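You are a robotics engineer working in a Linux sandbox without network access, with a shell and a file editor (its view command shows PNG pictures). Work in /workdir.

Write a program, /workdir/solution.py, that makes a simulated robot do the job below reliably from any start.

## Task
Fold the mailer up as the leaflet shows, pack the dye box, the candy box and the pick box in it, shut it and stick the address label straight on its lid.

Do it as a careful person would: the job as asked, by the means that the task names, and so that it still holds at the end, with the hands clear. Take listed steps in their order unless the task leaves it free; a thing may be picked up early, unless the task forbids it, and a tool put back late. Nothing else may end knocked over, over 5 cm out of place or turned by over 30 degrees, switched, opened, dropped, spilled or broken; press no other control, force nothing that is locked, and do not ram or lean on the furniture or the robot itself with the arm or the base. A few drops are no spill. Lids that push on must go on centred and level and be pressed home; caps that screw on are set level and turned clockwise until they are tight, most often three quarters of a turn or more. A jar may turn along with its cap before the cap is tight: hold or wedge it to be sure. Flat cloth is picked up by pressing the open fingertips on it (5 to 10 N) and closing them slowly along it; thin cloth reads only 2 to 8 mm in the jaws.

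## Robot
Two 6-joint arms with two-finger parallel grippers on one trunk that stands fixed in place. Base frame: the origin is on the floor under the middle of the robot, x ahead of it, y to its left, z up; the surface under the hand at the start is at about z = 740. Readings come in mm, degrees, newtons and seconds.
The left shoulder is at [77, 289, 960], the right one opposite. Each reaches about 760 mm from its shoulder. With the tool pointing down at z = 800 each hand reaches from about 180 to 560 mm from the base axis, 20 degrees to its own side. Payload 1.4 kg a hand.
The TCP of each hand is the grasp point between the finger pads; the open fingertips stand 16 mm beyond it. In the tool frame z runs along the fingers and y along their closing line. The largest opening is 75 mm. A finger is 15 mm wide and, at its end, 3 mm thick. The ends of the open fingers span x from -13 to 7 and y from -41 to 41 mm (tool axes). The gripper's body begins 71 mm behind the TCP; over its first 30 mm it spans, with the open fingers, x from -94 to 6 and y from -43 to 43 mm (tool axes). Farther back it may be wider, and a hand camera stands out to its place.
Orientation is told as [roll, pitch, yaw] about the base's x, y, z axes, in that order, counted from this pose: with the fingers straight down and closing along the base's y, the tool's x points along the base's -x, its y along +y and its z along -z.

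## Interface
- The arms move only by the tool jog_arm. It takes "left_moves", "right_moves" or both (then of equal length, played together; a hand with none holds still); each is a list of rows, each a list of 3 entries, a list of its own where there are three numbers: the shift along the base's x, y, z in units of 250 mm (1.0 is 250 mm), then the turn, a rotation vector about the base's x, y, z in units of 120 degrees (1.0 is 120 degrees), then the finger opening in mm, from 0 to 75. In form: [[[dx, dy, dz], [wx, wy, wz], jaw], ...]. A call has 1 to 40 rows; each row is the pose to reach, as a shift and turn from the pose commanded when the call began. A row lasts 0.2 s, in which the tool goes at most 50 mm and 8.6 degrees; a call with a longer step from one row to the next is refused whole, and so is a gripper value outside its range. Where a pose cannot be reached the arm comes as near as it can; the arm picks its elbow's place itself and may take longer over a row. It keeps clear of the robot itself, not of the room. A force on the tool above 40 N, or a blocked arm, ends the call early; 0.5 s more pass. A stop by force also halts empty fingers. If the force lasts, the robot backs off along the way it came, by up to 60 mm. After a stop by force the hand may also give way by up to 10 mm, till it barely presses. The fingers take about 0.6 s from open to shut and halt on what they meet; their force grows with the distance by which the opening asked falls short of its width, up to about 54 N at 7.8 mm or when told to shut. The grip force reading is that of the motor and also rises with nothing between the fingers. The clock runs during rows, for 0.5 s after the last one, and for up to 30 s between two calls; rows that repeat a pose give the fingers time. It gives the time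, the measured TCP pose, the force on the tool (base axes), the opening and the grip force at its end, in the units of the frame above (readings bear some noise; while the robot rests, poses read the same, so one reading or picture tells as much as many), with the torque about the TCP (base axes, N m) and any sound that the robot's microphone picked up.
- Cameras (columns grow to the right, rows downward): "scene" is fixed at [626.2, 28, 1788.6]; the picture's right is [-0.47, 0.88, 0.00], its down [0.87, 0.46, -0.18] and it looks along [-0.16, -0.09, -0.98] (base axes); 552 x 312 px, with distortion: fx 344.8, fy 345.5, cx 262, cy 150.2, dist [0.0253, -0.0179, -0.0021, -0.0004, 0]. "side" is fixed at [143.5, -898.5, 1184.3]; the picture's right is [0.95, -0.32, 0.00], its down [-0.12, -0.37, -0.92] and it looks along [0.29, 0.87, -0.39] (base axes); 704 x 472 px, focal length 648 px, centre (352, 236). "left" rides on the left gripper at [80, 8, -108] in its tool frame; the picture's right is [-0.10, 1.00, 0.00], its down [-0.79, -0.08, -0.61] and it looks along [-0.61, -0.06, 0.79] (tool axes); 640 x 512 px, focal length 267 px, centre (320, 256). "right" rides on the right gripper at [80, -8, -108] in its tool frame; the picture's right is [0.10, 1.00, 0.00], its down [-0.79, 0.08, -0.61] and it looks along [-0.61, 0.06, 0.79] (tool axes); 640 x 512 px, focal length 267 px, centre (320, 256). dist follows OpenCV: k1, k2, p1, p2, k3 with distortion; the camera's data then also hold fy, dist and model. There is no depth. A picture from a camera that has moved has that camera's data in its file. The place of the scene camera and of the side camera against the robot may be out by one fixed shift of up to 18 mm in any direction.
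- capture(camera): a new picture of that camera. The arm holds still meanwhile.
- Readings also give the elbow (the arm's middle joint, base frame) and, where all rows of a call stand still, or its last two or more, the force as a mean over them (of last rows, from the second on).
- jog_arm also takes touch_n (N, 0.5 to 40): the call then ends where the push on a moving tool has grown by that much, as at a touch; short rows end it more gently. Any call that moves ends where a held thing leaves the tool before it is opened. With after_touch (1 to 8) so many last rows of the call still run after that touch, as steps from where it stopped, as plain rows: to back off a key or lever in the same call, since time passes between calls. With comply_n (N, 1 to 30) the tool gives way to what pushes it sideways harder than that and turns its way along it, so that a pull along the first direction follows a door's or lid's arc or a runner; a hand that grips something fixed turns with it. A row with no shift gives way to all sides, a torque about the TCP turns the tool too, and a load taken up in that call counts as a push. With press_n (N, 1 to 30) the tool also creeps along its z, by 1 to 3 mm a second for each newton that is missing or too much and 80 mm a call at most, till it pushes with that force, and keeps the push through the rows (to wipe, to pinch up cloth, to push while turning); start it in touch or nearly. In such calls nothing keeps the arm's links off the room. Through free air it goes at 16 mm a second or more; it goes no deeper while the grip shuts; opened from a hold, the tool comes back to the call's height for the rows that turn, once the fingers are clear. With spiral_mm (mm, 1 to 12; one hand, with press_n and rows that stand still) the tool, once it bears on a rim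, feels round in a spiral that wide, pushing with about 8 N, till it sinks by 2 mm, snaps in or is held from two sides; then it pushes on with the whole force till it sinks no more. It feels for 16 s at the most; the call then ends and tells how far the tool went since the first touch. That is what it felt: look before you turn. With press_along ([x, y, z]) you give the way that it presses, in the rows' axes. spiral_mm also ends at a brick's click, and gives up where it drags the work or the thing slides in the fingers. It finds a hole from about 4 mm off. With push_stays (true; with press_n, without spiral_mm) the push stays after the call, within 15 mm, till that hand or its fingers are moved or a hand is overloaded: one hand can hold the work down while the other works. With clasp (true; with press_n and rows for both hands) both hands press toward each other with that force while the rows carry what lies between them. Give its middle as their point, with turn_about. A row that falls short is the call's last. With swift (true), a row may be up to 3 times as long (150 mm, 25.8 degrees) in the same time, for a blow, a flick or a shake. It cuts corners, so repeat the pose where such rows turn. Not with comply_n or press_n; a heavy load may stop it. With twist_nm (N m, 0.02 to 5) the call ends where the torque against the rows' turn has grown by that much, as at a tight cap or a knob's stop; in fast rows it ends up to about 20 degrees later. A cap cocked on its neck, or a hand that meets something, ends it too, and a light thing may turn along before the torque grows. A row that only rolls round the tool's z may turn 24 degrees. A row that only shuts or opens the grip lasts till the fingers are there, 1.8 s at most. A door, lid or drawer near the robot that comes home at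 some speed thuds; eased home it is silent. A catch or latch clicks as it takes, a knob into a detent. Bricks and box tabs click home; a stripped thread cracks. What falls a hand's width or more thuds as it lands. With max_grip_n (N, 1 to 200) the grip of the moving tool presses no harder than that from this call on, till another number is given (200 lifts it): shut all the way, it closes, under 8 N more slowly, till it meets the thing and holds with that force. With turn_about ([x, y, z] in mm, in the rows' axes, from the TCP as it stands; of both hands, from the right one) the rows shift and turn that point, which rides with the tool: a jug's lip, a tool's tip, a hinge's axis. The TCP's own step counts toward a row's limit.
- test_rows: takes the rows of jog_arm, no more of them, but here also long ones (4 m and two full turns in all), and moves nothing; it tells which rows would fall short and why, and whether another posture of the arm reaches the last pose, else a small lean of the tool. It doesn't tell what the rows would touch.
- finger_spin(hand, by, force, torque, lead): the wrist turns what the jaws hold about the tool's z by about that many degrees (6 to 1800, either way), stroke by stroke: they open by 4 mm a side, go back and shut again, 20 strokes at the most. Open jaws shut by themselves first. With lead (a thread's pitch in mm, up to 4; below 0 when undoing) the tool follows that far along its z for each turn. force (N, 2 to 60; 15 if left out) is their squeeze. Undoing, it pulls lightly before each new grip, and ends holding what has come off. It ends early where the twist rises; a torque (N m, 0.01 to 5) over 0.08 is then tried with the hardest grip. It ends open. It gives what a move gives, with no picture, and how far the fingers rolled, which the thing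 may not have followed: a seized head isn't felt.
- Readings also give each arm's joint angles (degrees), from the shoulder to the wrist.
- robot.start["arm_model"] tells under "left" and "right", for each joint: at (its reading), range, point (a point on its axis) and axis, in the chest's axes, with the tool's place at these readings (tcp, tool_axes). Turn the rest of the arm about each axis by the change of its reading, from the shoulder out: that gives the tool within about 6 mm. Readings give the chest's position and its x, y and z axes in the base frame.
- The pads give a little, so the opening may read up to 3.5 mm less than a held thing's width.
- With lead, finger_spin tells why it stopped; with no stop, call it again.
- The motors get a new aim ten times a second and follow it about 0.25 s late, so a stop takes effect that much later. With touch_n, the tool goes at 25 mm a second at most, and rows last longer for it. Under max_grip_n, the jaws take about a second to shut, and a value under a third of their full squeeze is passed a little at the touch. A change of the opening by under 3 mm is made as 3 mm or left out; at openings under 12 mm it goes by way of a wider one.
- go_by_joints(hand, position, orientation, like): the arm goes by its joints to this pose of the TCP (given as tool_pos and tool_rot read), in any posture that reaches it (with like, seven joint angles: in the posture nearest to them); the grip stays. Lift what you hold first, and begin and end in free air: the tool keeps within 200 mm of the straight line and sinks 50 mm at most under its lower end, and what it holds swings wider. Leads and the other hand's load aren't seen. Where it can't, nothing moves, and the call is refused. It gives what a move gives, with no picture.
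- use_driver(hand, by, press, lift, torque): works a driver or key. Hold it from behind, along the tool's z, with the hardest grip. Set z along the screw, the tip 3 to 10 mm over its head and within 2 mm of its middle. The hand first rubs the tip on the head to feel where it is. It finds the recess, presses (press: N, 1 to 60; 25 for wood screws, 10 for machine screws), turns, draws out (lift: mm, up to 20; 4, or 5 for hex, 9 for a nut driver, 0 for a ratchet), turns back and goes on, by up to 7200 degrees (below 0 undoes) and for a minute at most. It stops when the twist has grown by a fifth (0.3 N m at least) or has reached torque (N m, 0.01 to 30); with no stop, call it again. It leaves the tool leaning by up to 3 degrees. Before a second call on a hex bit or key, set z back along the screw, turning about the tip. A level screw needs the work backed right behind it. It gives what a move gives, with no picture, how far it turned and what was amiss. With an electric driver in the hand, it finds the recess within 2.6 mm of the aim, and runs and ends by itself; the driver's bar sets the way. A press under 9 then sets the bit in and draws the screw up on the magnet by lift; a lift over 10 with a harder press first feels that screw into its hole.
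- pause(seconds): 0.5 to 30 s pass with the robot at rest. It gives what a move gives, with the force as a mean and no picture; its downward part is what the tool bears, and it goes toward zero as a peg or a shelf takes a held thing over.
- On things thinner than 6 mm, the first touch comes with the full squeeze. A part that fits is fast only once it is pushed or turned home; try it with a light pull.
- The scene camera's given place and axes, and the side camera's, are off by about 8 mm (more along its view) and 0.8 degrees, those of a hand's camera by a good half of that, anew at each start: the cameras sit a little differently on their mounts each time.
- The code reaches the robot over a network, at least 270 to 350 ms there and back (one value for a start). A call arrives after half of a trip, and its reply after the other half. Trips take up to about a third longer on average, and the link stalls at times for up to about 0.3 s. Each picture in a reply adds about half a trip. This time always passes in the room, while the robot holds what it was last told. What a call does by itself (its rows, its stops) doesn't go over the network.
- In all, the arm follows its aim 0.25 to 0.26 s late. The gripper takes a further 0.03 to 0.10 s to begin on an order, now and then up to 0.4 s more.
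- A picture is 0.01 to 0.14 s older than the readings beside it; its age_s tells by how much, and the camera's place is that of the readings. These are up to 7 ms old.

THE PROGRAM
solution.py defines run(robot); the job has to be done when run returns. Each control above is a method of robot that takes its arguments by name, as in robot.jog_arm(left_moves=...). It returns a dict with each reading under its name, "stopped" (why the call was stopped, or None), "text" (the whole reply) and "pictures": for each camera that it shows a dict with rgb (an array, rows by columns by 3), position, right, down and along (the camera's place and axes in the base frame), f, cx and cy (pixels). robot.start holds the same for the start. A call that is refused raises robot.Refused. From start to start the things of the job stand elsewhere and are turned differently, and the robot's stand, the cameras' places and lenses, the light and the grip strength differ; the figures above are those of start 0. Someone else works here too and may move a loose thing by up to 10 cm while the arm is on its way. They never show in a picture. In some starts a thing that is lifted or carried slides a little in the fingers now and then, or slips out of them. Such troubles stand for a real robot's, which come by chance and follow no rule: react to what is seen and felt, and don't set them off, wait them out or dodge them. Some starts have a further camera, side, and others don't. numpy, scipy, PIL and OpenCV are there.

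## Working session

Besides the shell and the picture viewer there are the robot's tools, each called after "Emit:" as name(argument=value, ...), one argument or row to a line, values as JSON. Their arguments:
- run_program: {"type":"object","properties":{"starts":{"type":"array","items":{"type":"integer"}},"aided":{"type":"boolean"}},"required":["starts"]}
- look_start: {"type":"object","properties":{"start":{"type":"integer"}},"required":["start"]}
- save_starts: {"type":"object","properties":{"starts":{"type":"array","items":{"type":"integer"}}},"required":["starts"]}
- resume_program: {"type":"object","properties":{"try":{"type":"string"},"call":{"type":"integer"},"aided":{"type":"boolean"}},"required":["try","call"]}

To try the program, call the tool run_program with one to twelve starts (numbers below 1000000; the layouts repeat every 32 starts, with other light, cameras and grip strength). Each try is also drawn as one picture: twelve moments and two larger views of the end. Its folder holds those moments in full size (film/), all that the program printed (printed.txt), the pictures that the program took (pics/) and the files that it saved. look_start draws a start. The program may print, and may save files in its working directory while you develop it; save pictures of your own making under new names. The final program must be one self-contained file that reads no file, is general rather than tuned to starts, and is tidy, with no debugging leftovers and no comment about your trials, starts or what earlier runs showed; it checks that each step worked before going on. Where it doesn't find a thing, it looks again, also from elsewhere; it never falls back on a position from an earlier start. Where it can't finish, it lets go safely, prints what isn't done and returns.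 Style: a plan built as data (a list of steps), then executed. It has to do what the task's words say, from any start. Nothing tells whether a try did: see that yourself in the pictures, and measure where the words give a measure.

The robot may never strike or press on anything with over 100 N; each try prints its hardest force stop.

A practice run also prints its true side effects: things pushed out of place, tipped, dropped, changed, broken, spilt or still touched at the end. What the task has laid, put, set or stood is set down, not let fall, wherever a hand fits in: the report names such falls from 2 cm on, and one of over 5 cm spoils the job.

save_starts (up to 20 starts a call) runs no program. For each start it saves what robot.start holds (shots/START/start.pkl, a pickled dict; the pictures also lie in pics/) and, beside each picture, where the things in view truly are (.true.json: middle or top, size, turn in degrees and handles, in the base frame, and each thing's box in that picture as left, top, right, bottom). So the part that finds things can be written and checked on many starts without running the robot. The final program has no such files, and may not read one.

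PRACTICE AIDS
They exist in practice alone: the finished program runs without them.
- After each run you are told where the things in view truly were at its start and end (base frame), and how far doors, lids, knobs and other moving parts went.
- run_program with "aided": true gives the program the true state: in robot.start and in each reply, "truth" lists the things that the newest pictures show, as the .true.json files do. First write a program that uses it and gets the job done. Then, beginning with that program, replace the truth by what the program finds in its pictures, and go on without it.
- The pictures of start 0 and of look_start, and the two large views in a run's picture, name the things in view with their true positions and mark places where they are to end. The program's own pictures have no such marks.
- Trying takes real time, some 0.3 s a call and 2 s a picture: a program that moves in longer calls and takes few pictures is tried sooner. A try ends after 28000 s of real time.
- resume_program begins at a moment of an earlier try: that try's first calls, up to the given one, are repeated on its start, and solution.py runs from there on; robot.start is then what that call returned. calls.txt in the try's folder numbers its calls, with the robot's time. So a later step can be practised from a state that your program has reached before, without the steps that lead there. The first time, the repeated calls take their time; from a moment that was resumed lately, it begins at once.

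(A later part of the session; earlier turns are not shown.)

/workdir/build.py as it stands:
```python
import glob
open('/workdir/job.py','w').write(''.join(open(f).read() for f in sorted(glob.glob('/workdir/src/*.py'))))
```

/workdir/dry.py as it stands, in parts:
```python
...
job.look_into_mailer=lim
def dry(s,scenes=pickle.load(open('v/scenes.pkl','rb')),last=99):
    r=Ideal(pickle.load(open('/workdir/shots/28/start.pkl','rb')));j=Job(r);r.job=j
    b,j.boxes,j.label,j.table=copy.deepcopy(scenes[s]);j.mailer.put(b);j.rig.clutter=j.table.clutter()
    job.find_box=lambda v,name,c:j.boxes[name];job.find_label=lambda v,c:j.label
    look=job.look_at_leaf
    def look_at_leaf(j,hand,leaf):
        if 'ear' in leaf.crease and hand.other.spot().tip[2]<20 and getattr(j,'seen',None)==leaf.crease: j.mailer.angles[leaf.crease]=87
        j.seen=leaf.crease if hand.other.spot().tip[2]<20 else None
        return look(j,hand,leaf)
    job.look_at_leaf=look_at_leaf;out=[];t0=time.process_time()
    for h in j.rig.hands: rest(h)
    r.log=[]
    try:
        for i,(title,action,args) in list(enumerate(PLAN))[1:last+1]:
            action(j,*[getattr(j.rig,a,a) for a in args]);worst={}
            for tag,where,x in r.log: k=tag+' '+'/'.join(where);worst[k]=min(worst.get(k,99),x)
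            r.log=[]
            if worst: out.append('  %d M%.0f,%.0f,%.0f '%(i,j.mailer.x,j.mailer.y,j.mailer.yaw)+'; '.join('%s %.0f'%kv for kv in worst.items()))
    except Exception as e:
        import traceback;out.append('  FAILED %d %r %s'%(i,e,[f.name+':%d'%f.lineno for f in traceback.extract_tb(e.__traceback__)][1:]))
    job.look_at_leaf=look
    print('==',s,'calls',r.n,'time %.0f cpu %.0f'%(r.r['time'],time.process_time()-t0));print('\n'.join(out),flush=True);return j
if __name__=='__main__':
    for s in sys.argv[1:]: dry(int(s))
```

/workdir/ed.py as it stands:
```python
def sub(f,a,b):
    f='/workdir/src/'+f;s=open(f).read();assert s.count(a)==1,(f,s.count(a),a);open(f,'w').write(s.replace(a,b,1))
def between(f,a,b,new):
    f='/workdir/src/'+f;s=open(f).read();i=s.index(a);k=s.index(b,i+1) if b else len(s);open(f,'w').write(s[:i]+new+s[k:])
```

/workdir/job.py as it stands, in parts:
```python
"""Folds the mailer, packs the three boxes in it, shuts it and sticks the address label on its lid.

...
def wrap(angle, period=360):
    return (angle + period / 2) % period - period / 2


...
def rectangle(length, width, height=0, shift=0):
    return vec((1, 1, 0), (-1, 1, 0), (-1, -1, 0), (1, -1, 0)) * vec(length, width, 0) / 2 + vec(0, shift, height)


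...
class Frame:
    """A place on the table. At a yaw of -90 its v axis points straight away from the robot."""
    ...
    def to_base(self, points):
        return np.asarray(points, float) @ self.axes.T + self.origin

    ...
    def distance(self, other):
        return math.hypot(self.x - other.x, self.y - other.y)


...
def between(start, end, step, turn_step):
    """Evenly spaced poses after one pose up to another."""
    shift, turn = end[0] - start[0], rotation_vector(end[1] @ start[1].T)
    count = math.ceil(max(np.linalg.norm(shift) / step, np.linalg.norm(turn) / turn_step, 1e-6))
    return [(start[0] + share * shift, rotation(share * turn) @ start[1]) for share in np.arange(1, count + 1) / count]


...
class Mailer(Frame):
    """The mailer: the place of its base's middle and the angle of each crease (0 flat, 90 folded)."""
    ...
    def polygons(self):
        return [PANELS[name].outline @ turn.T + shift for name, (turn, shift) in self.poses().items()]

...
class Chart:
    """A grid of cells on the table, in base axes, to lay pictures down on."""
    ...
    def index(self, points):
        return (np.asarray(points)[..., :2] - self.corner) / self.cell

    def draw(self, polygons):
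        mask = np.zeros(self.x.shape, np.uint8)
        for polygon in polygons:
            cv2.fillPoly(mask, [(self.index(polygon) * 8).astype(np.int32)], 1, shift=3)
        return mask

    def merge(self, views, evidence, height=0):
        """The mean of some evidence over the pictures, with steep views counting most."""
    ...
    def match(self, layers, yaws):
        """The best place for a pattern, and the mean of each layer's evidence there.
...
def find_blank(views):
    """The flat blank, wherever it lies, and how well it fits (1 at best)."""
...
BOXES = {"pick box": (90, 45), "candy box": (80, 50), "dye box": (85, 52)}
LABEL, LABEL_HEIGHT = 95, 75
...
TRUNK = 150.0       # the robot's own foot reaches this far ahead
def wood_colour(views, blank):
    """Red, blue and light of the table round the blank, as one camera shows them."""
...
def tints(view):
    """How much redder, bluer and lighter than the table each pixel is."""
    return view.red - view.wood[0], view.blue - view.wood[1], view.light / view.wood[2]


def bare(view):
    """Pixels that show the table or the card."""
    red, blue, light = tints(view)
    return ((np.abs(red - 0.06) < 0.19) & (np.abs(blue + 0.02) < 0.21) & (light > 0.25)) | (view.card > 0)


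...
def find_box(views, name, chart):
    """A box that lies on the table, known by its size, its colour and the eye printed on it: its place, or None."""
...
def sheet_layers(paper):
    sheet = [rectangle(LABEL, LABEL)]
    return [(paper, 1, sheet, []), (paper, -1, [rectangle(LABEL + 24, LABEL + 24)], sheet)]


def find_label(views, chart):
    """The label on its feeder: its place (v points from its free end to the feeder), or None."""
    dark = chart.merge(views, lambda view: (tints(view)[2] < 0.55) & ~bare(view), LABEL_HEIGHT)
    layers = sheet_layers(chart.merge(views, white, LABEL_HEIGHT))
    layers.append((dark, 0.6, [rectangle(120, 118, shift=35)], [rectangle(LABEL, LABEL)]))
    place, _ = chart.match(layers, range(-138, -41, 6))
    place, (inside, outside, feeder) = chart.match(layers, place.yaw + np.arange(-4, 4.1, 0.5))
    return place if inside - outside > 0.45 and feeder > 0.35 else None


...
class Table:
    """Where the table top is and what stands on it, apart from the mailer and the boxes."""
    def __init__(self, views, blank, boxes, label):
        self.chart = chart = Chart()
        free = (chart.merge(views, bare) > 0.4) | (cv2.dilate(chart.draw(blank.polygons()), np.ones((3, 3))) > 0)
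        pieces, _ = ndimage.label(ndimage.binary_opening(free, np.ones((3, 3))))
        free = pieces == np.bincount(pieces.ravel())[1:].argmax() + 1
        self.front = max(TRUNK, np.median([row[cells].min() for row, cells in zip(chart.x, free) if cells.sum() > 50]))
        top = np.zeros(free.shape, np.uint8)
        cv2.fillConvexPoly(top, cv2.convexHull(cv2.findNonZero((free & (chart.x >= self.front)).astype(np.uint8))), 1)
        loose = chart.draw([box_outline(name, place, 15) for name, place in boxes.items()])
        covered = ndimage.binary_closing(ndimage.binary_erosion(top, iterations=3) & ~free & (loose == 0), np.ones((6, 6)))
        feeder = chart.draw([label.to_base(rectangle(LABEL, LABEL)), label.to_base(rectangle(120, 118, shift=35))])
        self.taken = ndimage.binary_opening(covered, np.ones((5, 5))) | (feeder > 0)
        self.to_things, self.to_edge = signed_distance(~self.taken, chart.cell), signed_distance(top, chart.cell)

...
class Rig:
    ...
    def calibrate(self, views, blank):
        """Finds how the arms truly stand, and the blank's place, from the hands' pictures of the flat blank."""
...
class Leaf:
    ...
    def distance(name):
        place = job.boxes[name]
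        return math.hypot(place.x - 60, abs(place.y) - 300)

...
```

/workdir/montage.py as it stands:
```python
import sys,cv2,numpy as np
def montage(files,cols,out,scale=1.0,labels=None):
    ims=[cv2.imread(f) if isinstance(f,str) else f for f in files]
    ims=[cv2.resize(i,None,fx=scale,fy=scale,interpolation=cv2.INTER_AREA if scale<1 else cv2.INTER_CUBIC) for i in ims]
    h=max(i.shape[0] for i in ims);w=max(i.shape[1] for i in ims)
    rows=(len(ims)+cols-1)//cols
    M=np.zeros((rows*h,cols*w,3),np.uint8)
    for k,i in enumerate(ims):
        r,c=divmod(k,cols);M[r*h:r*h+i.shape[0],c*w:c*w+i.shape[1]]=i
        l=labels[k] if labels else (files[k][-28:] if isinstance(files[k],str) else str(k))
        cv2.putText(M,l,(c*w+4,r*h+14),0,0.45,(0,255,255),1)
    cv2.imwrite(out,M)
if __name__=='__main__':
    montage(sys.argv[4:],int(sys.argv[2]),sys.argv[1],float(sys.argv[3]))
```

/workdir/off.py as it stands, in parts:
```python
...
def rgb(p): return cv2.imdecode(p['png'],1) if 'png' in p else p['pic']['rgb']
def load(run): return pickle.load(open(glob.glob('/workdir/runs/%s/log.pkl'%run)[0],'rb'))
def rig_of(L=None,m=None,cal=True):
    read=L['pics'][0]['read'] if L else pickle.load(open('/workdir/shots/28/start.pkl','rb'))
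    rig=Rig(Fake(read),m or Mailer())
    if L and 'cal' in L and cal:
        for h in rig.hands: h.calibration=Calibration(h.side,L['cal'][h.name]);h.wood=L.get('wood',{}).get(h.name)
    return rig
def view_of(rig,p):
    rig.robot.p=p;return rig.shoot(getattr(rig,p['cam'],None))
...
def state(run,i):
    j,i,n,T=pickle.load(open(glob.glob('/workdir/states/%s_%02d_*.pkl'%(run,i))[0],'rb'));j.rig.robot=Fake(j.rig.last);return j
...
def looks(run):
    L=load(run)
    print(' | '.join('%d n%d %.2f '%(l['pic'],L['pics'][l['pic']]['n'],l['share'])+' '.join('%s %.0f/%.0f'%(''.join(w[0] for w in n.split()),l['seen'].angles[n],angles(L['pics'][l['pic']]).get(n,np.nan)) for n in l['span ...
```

```bash
cd /workdir; cat > scenes.py <<'E'
"""survey views of all layouts (development only)"""
from off import *
import os
RUNS={int(r.split('start')[1])%32:os.path.basename(r) for r in glob.glob('/workdir/runs/13[234]_start*')}
def survey_of(s):
    L=load(RUNS[s]);f=glob.glob('/workdir/states/%s_01_*.pkl'%RUNS[s])
    n=int(f[0].split('_')[-2]) if f else 101
    pics=[p for p in L['pics'] if p['cam']!='scene' and p['n']<=n and (n<100 or p['n']>50)]
    b=state(RUNS[s],1).mailer if f else L['pics'][-1]['mailer'];rig=rig_of(L,b)
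    T={}
    for p in pics:
        for t in p['truth']: T[t['name']+(str(t['centre']) if t['name'].endswith('egg') else '')]=t
    return rig,b,[view_of(rig,p) for p in pics],T
def chart_rgb(views,chart,h=0):
    return np.dstack([chart.merge(views,lambda v:v.rgb[...,k],h) for k in (2,1,0)]).astype(np.uint8)
def pic(s,b,views,boxes,label,table,T):
    chart=table.chart;im=chart_rgb(views,chart,8)
    def line(poly,col): cv2.polylines(im,[(chart.index(poly)*8).astype(np.int32)],True,col,1,cv2.LINE_AA,3)
    for m,col in ((table.taken,(0,0,255)),(table.to_edge>0,(255,255,0))):
        cv2.drawContours(im,cv2.findContours(m.astype(np.uint8),cv2.RETR_LIST,cv2.CHAIN_APPROX_NONE)[0],-1,col,1)
    for n,t in T.items():
        if 'size' in t and 'centre' in t and not n.startswith('mailer'): line(Frame(*t['centre'][:2],t['yaw']).to_base(rectangle(*t['size'][:2])),(0,255,0))
    return np.ascontiguousarray(im.transpose(1,0,2)[::-1,::-1])
if __name__=='__main__':
    out={};ims=[]
    for s in range(32):
        rig,b,views,T=survey_of(s)
        chart=Chart((TRUNK-20,850),(b.y-480,b.y+480))
        boxes,label={n:find_box(views,n,chart) for n in BOXES},find_label(views,chart)
        err=[]
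        for n,p in list(boxes.items())+[('address label',label)]:
            t=T.get(n);tp=t and Frame(*t['centre'][:2],t['yaw'])
            err.append('%s %s'%(n[:4],'NONE' if p is None else '?' if t is None else '%.0f/%.0f'%(p.distance(tp),wrap(p.yaw-tp.yaw,180 if 'box' in n else 90))))
            if p is None:
                if 'box' in n: boxes[n]=tp
                else: label=tp
        table=Table(views,b,boxes,label);out[s]=(b,boxes,label,table);ims.append(pic(s,b,views,boxes,label,table,T))
        print(s,' '.join(err),'front %.0f'%table.front,sorted({n.split('[')[0]+' %d'%t['size'][2] for n,t in T.items() if not n.startswith('mailer') and n not in BOXES and 'label' not in n and 'size' in t and len(t['size'])>2}),flush=True)
    pickle.dump(out,open('v/scenes.pkl','wb'))
    montage(ims[:16],4,'v/a.png',1.1,[str(s) for s in range(16)]);montage(ims[16:],4,'v/b.png',1.1,[str(s) for s in range(16,32)])
E
time python3 scenes.py
```

```text
0 pick 7/-1 cand 7/1 dye  7/4 addr 5/-0 front 240 ['cooker lid 77', 'fresh egg 56', 'pulp tray 18', 'rack handle 44', 'water beaker 66']
1 pick 7/0 cand 8/1 dye  6/3 addr 9/-2 front 188 ['cooker lid 77', 'fresh egg 56', 'pulp tray 18', 'water beaker 66']
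2 pick 8/1 cand 13/1 dye  12/0 addr 9/2 front 156 ['cooker lid 77', 'fresh egg 56', 'pulp tray 18', 'water beaker 66']
3 pick 1/3 cand 5/-3 dye  1/-3 addr 1/0 front 244 ['fresh egg 56', 'pulp tray 18']
4 pick 6/2 cand 8/-5 dye  10/-3 addr 4/-2 front 160 ['cooker lid 77', 'fresh egg 56', 'pulp tray 18', 'water beaker 66']
5 pick 9/-2 cand 8/6 dye  6/0 addr 8/2 front 240 ['cooker lid 77', 'fresh egg 56', 'poaching cup 32', 'pulp tray 18', 'rack handle 44', 'water beaker 66']
6 pick 12/2 cand 12/4 dye  12/3 addr 9/1 front 184 ['cooker lid 77', 'fresh egg 56', 'pulp tray 18']
7 pick 10/4 cand 10/3 dye  12/2 addr 10/0 front 184 ['cooker lid 77', 'fresh egg 56', 'pulp tray 18', 'rack handle 44', 'water beaker 66']
8 pick 8/0 cand 7/-3 dye  7/3 addr 12/-1 front 200 ['cooker lid 77', 'fresh egg 56', 'pulp tray 18', 'rack handle 44', 'water beaker 66']
9 pick 16/-1 cand 11/-6 dye  8/0 addr 15/3 front 228 ['cooker lid 77', 'fresh egg 56', 'pulp tray 18', 'rack handle 44', 'water beaker 66']
10 pick 7/-5 cand 6/2 dye  5/-1 addr 8/-1 front 236 ['cooker lid 77', 'fresh egg 56', 'pulp tray 18']
11 pick 2/-2 cand 1/2 dye  1/0 addr 4/2 front 196 ['cooker lid 77', 'fresh egg 56', 'pulp tray 18', 'rack handle 44', 'water beaker 66']
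12 pick 0/1 cand 8/3 dye  5/-1 addr 5/0 front 150 ['cooker lid 77', 'fresh egg 56', 'pulp tray 18']
13 pick 8/0 cand 0/-1 dye  5/2 addr 8/-2 front 200 ['cooker lid 77', 'fresh egg 56', 'pulp tray 18']
14 pick 6/3 cand 6/-1 dye  4/1 addr 10/-2 front 244 ['cooker lid 77', 'fresh egg 56', 'pulp tray 18', 'rack handle 44', 'water beaker 66']
15 pick 15/-5 cand 12/2 dye  7/8 addr 13/0 front 348 ['cooker lid 77', 'fresh egg 56', 'pulp tray 18', 'rack handle 44', 'water beaker 66']
16 pick 7/-2 cand 10/-2 dye  9/2 addr 9/0 front 304 ['cooker lid 77', 'fresh egg 56', 'pulp tray 18', 'rack handle 44', 'water beaker 66']
17 pick 5/7 cand 6/-2 dye  8/1 addr 3/0 front 248 ['cooker lid 77', 'fresh egg 56', 'pulp tray 18']
18 pick 4/2 cand 5/-1 dye  5/0 addr 4/0 front 244 ['cooker lid 77', 'fresh egg 56', 'pulp tray 18']
19 pick 10/4 cand 6/-2 dye  8/-4 addr 6/-0 front 150 ['cooker lid 77', 'fresh egg 56', 'pulp tray 18']
20 pick 3/0 cand 1/1 dye  2/0 addr 5/0 front 244 ['cooker lid 77', 'fresh egg 56', 'pulp tray 18', 'rack handle 44', 'water beaker 66']
21 pick 6/0 cand 3/-1 dye  1/-1 addr NONE front 340 ['fresh egg 56', 'pulp tray 18']
22 pick 7/2 cand 6/3 dye  5/4 addr 8/-0 front 300 ['cooker lid 77', 'fresh egg 56', 'pulp tray 18', 'rack handle 44', 'water beaker 66']
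23 pick 10/-1 cand 7/2 dye  7/0 addr 10/5 front 244 ['cooker lid 77', 'fresh egg 56', 'pulp tray 18', 'rack handle 44', 'water beaker 66']
24 pick 1/-3 cand 2/0 dye  4/-3 addr 5/-1 front 192 ['cooker lid 77', 'fresh egg 56', 'pulp tray 18', 'water beaker 66']
25 pick 1/4 cand 3/-2 dye  5/2 addr 1/0 front 196 ['cooker lid 77', 'fresh egg 56', 'pulp tray 18']
26 pick 5/-5 cand 4/0 dye  6/-5 addr 2/-2 front 240 ['cooker lid 77', 'fresh egg 56', 'pulp tray 18']
27 pick 4/-1 cand 2/3 dye  2/1 addr 5/-3 front 150 ['cooker lid 77', 'fresh egg 56', 'pulp tray 18', 'water beaker 66']
28 pick 2/3 cand 6/2 dye  3/1 addr 3/-2 front 240 ['cooker lid 77', 'fresh egg 56', 'pulp tray 18']
29 pick 5/-3 cand 6/0 dye  6/5 addr 5/2 front 150 ['cooker lid 77', 'fresh egg 56', 'pulp tray 18']
30 pick 8/-2 cand 10/5 dye  7/2 addr 7/3 front 240 ['fresh egg 56', 'pulp tray 18']
31 pick 5/-4 cand 3/-1 dye  1/0 addr 6/2 front 192 ['cooker lid 77', 'fresh egg 56', 'pulp tray 18']
real	1m16.762s
user	1m15.899s
sys	0m0.625s
```

View /workdir/v/a.png

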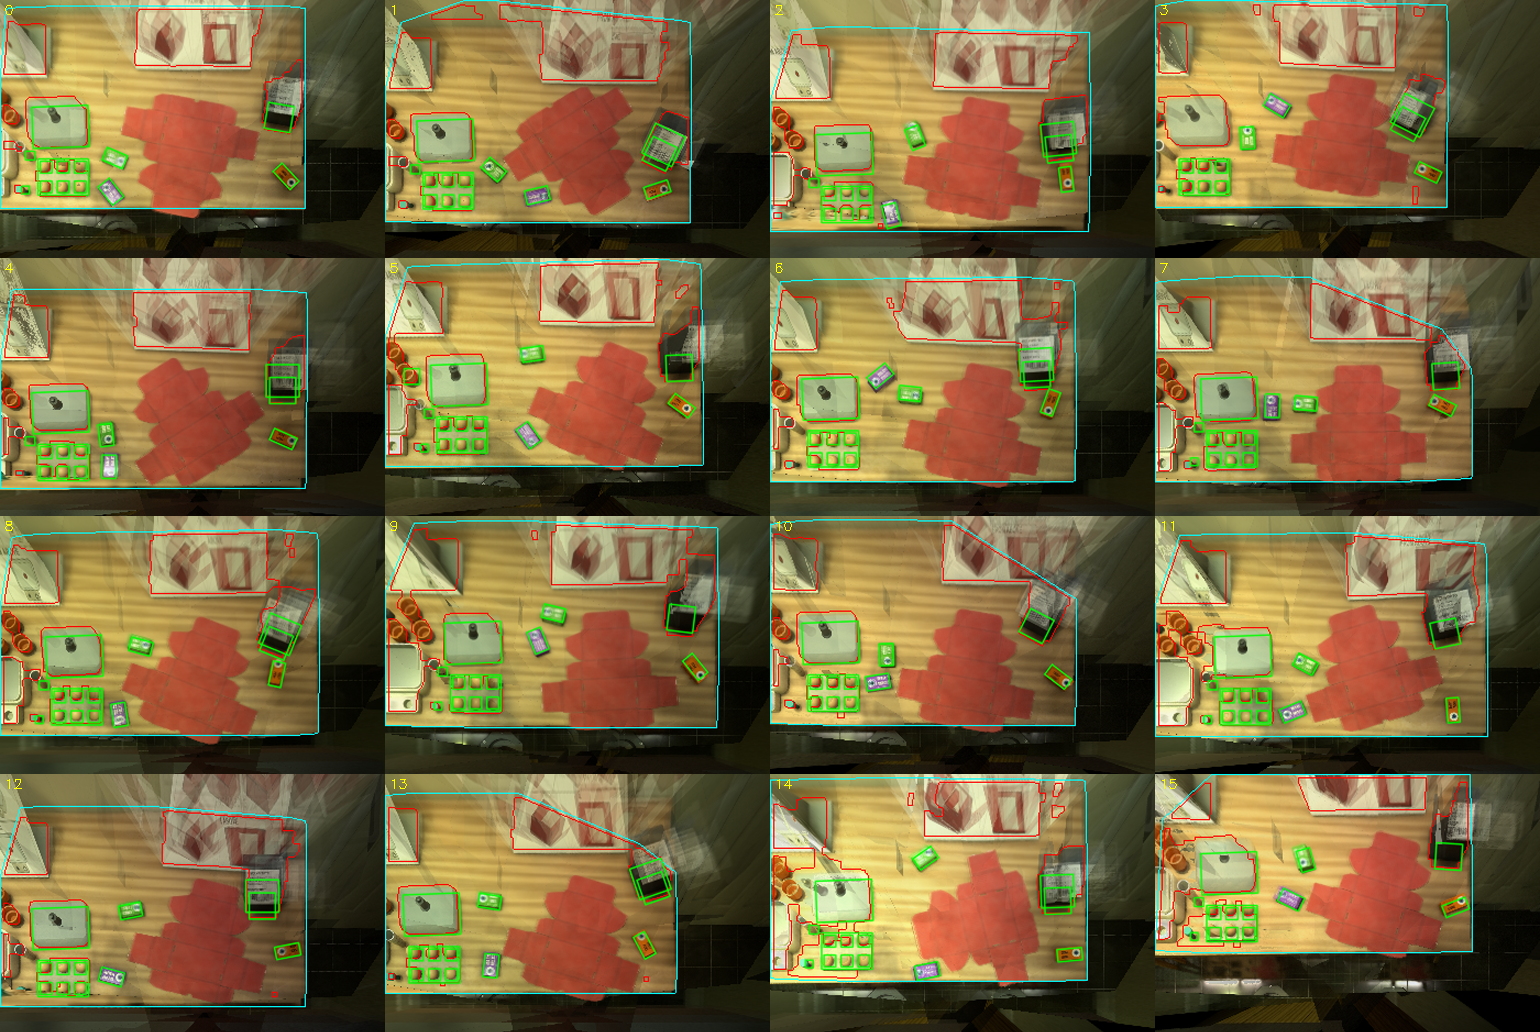

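View /workdir/v/b.png

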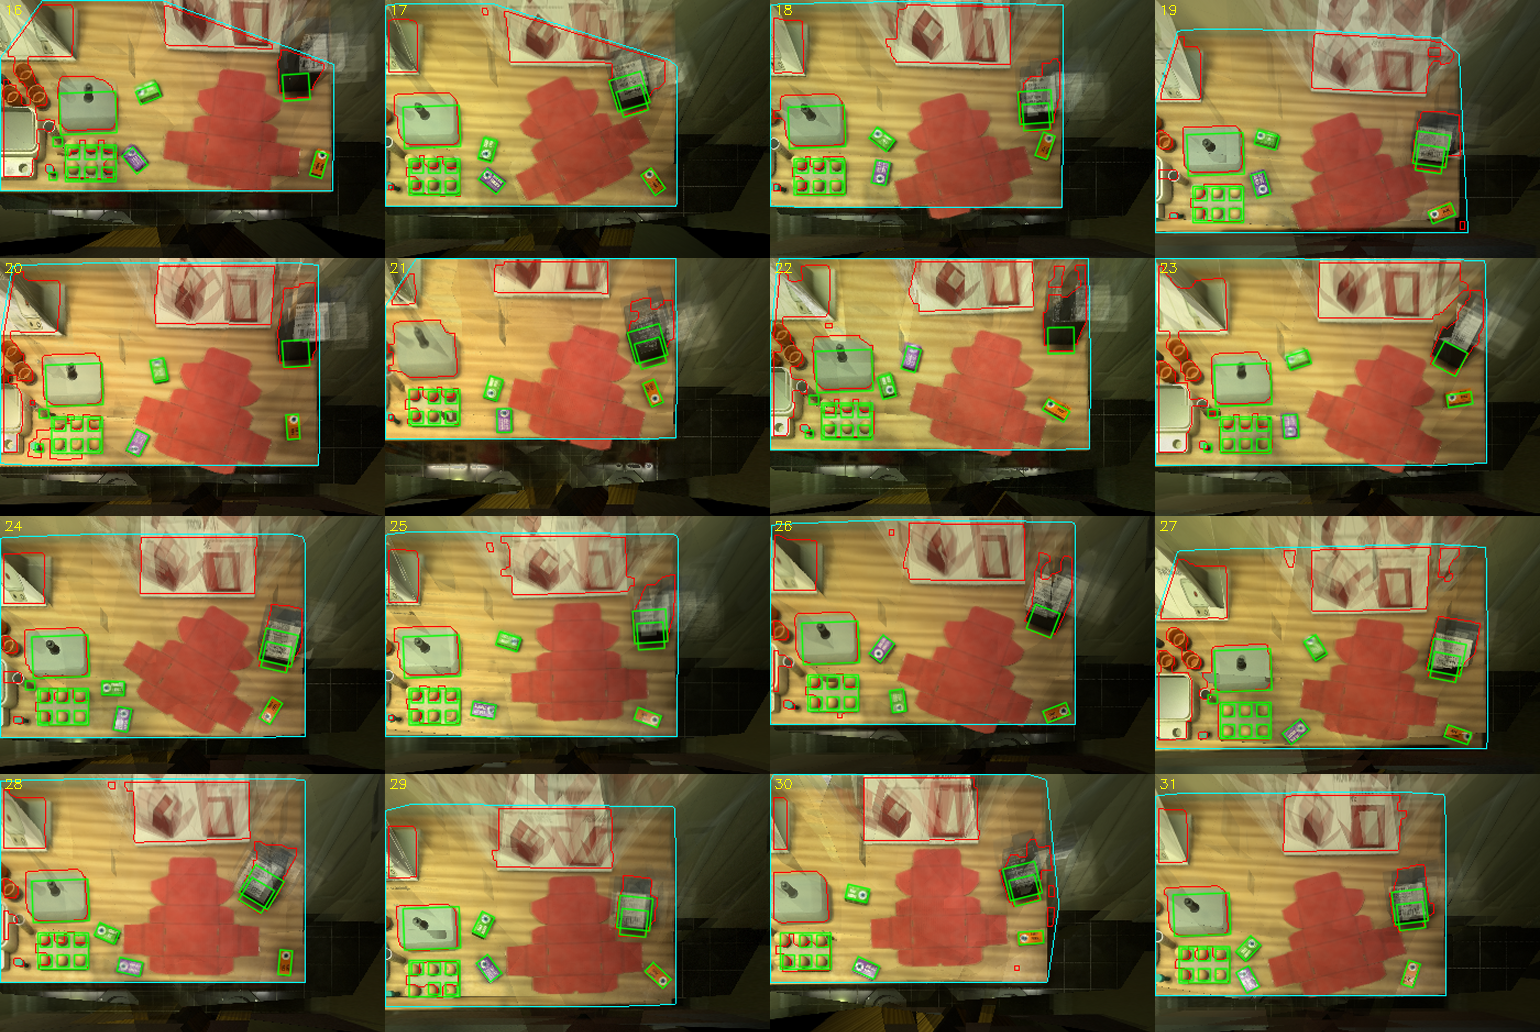

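```bash
cd /workdir; cat > t1.py <<'E'
from scenes import *
C={}
for s in range(32):
    rig,b,views,T=survey_of(s);chart=Chart()
    C[s]=dict(red=chart.merge(views,lambda v:np.clip(tints(v)[0],-.6,.6)),blue=chart.merge(views,lambda v:np.clip(tints(v)[1],-.6,.6)),bare=chart.merge(views,bare),T=T,b=b)
pickle.dump(C,open('v/charts.pkl','wb'))
ims=[]
for s in (0,2,3,4,11,14,15,19,21,27,29,31):
    c=C[s];im=np.dstack([c['blue']*400+128,c['bare']*0+128,c['red']*400+128]).clip(0,255).astype(np.uint8)
    ims.append(np.ascontiguousarray(im.transpose(1,0,2)[::-1,::-1]))
montage(ims,4,'v/a.png',1.0,[str(s) for s in (0,2,3,4,11,14,15,19,21,27,29,31)])
E
time python3 t1.py; python3 - <<'E'
import sys; sys.path.insert(0,'/workdir')
from scenes import *
for s in (21,):
    rig,b,views,T=survey_of(s);chart=Chart((TRUNK-20,850),(b.y-480,b.y+480))
    dark = chart.merge(views, lambda view: (tints(view)[2] < 0.55) & ~bare(view), LABEL_HEIGHT)
    layers = sheet_layers(chart.merge(views, white, LABEL_HEIGHT))
    layers.append((dark, 0.6, [rectangle(120, 118, shift=35)], [rectangle(LABEL, LABEL)]))
    print(chart.match(layers, range(-138, -41, 6)),T['address label'])
E
```

```text
(Frame(x=np.float64(654.0), y=np.float64(-308.0128403373368), yaw=-72), array([0.9, 0.1, 0.2])) {'name': 'address label', 'centre': [652.0, -317.0, 815.0], 'size': [95.0, 95.0, 0.0], 'yaw': -74.0, 'tilt': 0, 'foot_top_z': [814.0, 816.0]}
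real	0m20.834s
user	0m20.550s
sys	0m0.427s
```

View /workdir/v/a.png

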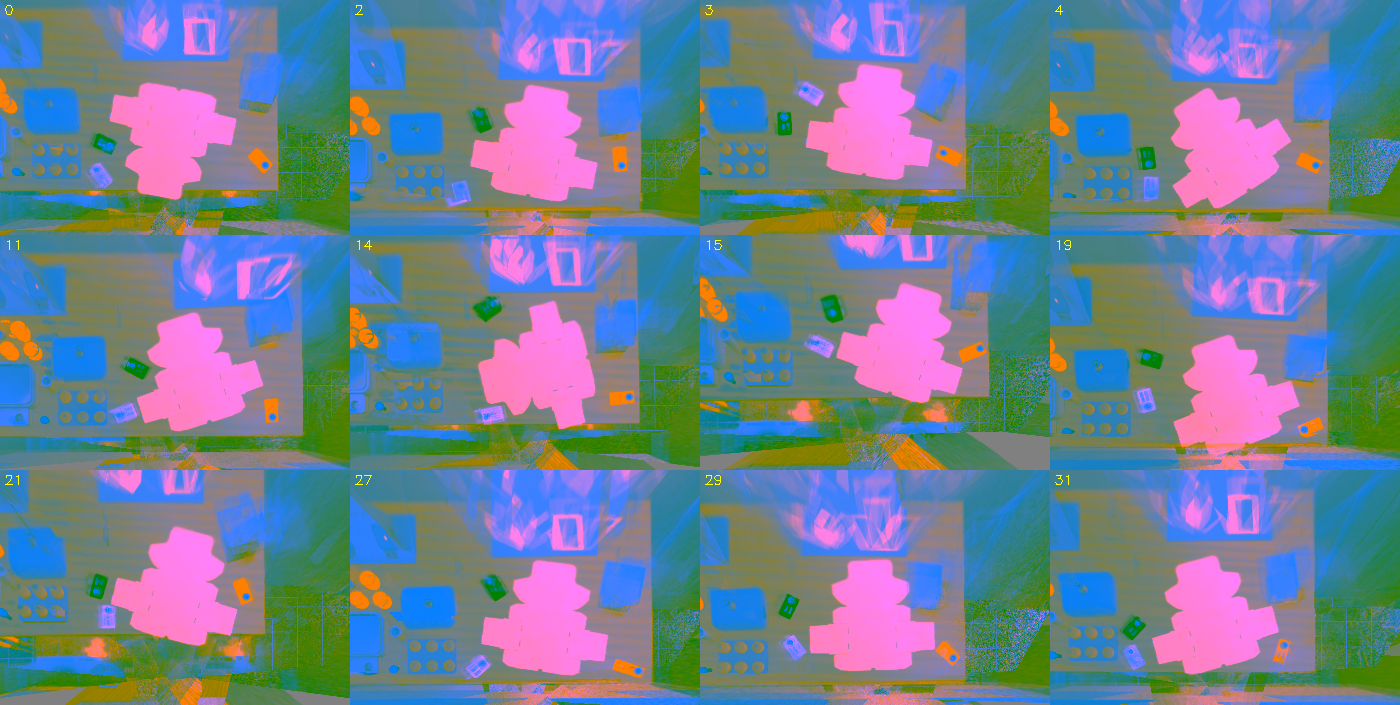

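```bash
cd /workdir; python3 - <<'E'
import sys; sys.path.insert(0,'/workdir')
from ed import *
between('d_view2.py','        covered = ndimage.binary_closing(','        self.to_things,','''        blue = ndimage.median_filter(chart.merge(views, lambda view: np.clip(tints(view)[1], -0.1, 0.5)), 3)
        pale = (ndimage.white_tophat(blue, 30) > 0.11) & (cv2.dilate(chart.draw(blank.polygons()), np.ones((7, 7))) == 0)
        covered = ndimage.binary_opening(ndimage.binary_erosion(top, iterations=3) & (pale | ~free) & (loose == 0), np.ones((2, 2)))
        feeder = chart.draw([label.to_base(rectangle(LABEL, LABEL)), label.to_base(rectangle(120, 118, shift=35))])
        self.taken = ndimage.binary_opening(ndimage.binary_closing(covered, np.ones((12, 12))), np.ones((7, 7))) | (feeder > 0)
''')
sub('d_view2.py','and feeder > 0.35 else','and feeder > 0.1 else')
E
python3 build.py; cat > t1.py <<'E'
from scenes import *
import job
_m=Chart.match
def m(self,layers,yaws):
    r=_m(self,layers,yaws);self.last=r;return r
Chart.match=m
L=load('133_start38');b=state('133_start38',1).mailer;rig=rig_of(L,b)
views=[view_of(rig,p) for p in L['pics'] if p['cam']!='scene' and p['n']<=47]
chart=Chart((TRUNK-20,850),(b.y-480,b.y+480))
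for n in BOXES: print(n,find_box(views,n,chart),chart.last[1].round(2).tolist())
print(find_label(views,chart),chart.last[1].round(2).tolist())
E
python3 t1.py; python3 scenes.py | grep -c NONE
```

```text
pick box Frame(x=np.float64(462.0), y=np.float64(-372.4633424495544), yaw=np.int64(160)) [0.87, 0.79, 0.9, 0.95]
candy box Frame(x=np.float64(494.0), y=np.float64(135.53665755044563), yaw=np.int64(268)) [0.98, 0.85, 0.8, 0.98]
dye box Frame(x=np.float64(558.0), y=np.float64(247.53665755044563), yaw=np.int64(312)) [0.98, 0.94, 0.72, 1.0]
Frame(x=np.float64(566.0), y=np.float64(-320.4633424495544), yaw=np.float64(-89.5)) [0.94, 0.08, 0.55]
0
```

View /workdir/v/a.png

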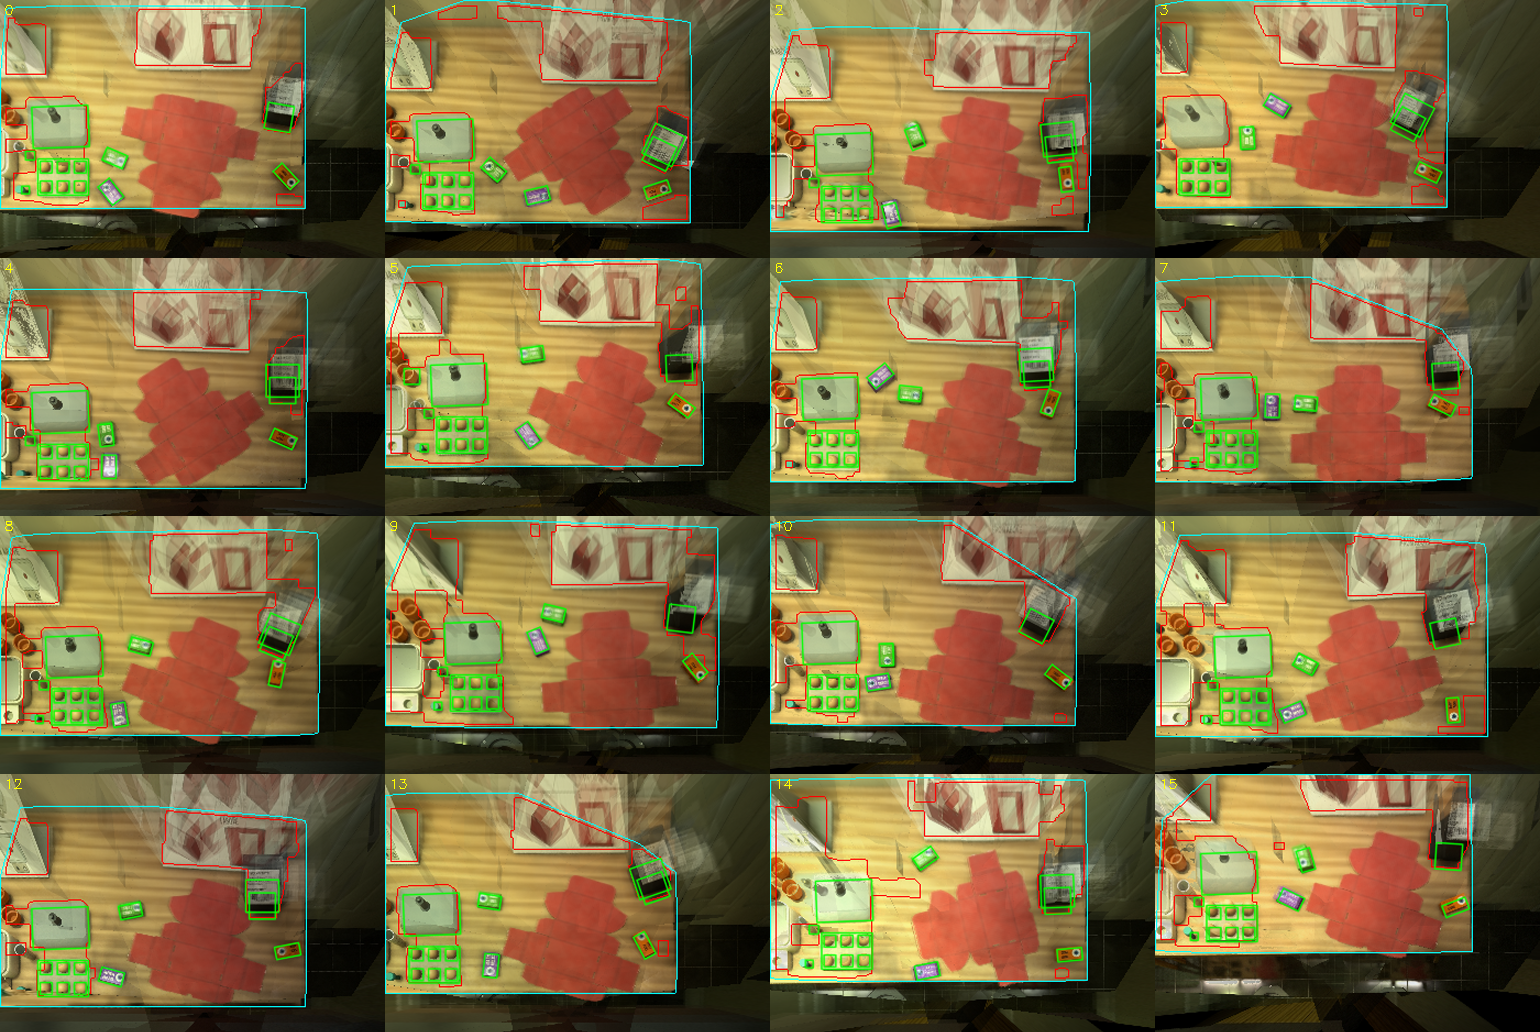

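```bash
cd /workdir; python3 - <<'E'
import sys; sys.path.insert(0,'/workdir')
from ed import *
between('d_view2.py','        blue = ndimage.median_filter(','        feeder = chart.draw(','''        inner = ndimage.binary_erosion(top, iterations=3) & (loose == 0)
        blue = ndimage.median_filter(np.where(loose, 0.1, chart.merge(views, lambda view: np.clip(tints(view)[1], -0.05, 0.5))), 3)
        pale = (ndimage.white_tophat(blue, 30) > 0.11) & (cv2.dilate(chart.draw(blank.polygons()), np.ones((7, 7))) == 0)
        covered = ndimage.binary_opening(inner & (~free | pale & (blue > 0.1)), np.ones((2, 2)))
''')
E
python3 build.py; cat > t1.py <<'E'
from scenes import *
import job
_m=Chart.match
def m(self,layers,yaws):
    r=_m(self,layers,yaws);self.last=r;return r
Chart.match=m
L=load('133_start38');rig=rig_of(L,Mailer(),cal=False)
views=[view_of(rig,p) for p in L['pics'] if p['cam']!='scene' and p['n']<=47]
b,score=find_blank(views);print(b,score);rig.calibrate(views,b);print(b)
for hand in rig.hands:
    own=[v for v in views if v.side==hand.side];hand.wood=wood_colour(own,b)
    for v in own: v.wood=hand.wood
    print(hand.calibration.values,L['cal'][hand.name],hand.wood,L['wood'][hand.name])
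chart=Chart((TRUNK-20,850),(b.y-480,b.y+480))
for n in BOXES: print(n,find_box(views,n,chart),chart.last[1].round(2).tolist())
print(find_label(views,chart),chart.last[1].round(2).tolist())
for p in (L['pics'][1],L['pics'][3],L['pics'][20],L['pics'][44]): print([(t['name'],t['centre'][:2],t['yaw']) for t in p['truth'] if t['name'] in BOXES or t['name'] in('mailer','address label')])
E
python3 t1.py; python3 scenes.py | grep -c NONE; python3 -c "
import cv2,numpy as np
a,b=cv2.imread('v/a.png'),cv2.imread('v/b.png');cv2.imwrite('v/a.png',cv2.resize(np.vstack([a,b]),None,fx=.8,fy=.8,interpolation=cv2.INTER_AREA))"
```

```text
Mailer(x=np.float64(332.0), y=np.float64(-94.0), yaw=-100) 0.7824972838163375
Mailer(x=np.float64(308.940908561305), y=np.float64(-88.4440332302813), yaw=np.float64(-102.39926922757482))
[-5.6 -2.  -1.1 -0.4 -1.  -0.1  0.1  0.4  0.2  1.1  0.8  1.1 -2.7 -3.2  3.2 -0.2 -0.  -0. ] [-5.7 -1.9 -1.6 -0.4 -1.  -0.1  0.1  0.4  0.3  0.9  0.9  1.2 -4.  -2.9  3.  -0.2  0.   0.1] [  0.2  -0.6 119.1] [  0.2  -0.6 119.1]
[ 9.2  2.  -2.6 -0.5 -0.5 -0.1 -0.1 -0.3  0.4  3.9 -0.8 -2.8  3.  -1.7 -8.8 -0.1  0.2  0.2] [ 9.3  1.9 -2.3 -0.5 -0.4 -0.1 -0.1 -0.3  0.3  4.1 -0.9 -2.8  3.5 -1.6 -8.3 -0.1  0.2  0.2] [  0.1  -0.6 131.2] [  0.1  -0.6 148.4]
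pick box Frame(x=np.float64(462.0), y=np.float64(-368.4440332302813), yaw=np.int64(162)) [0.87, 0.79, 0.91, 0.98]
candy box Frame(x=np.float64(494.0), y=np.float64(135.55596676971868), yaw=np.int64(268)) [0.98, 0.86, 0.8, 0.99]
dye box Frame(x=np.float64(558.0), y=np.float64(243.55596676971868), yaw=np.int64(132)) [0.98, 0.95, 0.71, 1.0]
Frame(x=np.float64(566.0), y=np.float64(-320.4440332302813), yaw=np.float64(-89.5)) [0.97, 0.15, 0.24]
[('mailer', [320.0, -88.0], -102.0), ('dye box', [570.0, 247.0], -51.0), ('candy box', [506.0, 139.0], 84.0), ('pick box', [473.0, -372.0], -20.0), ('address label', [575.0, -322.0], -87.0)]
[('mailer', [320.0, -88.0], -102.0), ('dye box', [570.0, 247.0], -51.0), ('candy box', [506.0, 139.0], 84.0), ('pick box', [473.0, -372.0], -20.0), ('address label', [575.0, -322.0], -87.0)]
[('mailer', [320.0, -88.0], -102.0), ('dye box', [570.0, 247.0], -51.0), ('candy box', [506.0, 139.0], 84.0), ('pick box', [473.0, -372.0], -20.0), ('address label', [575.0, -322.0], -87.0)]
[('mailer', [320.0, -88.0], -102.0), ('dye box', [570.0, 247.0], -51.0), ('candy box', [506.0, 139.0], 84.0), ('pick box', [473.0, -372.0], -20.0), ('address label', [575.0, -322.0], -87.0)]
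0
```

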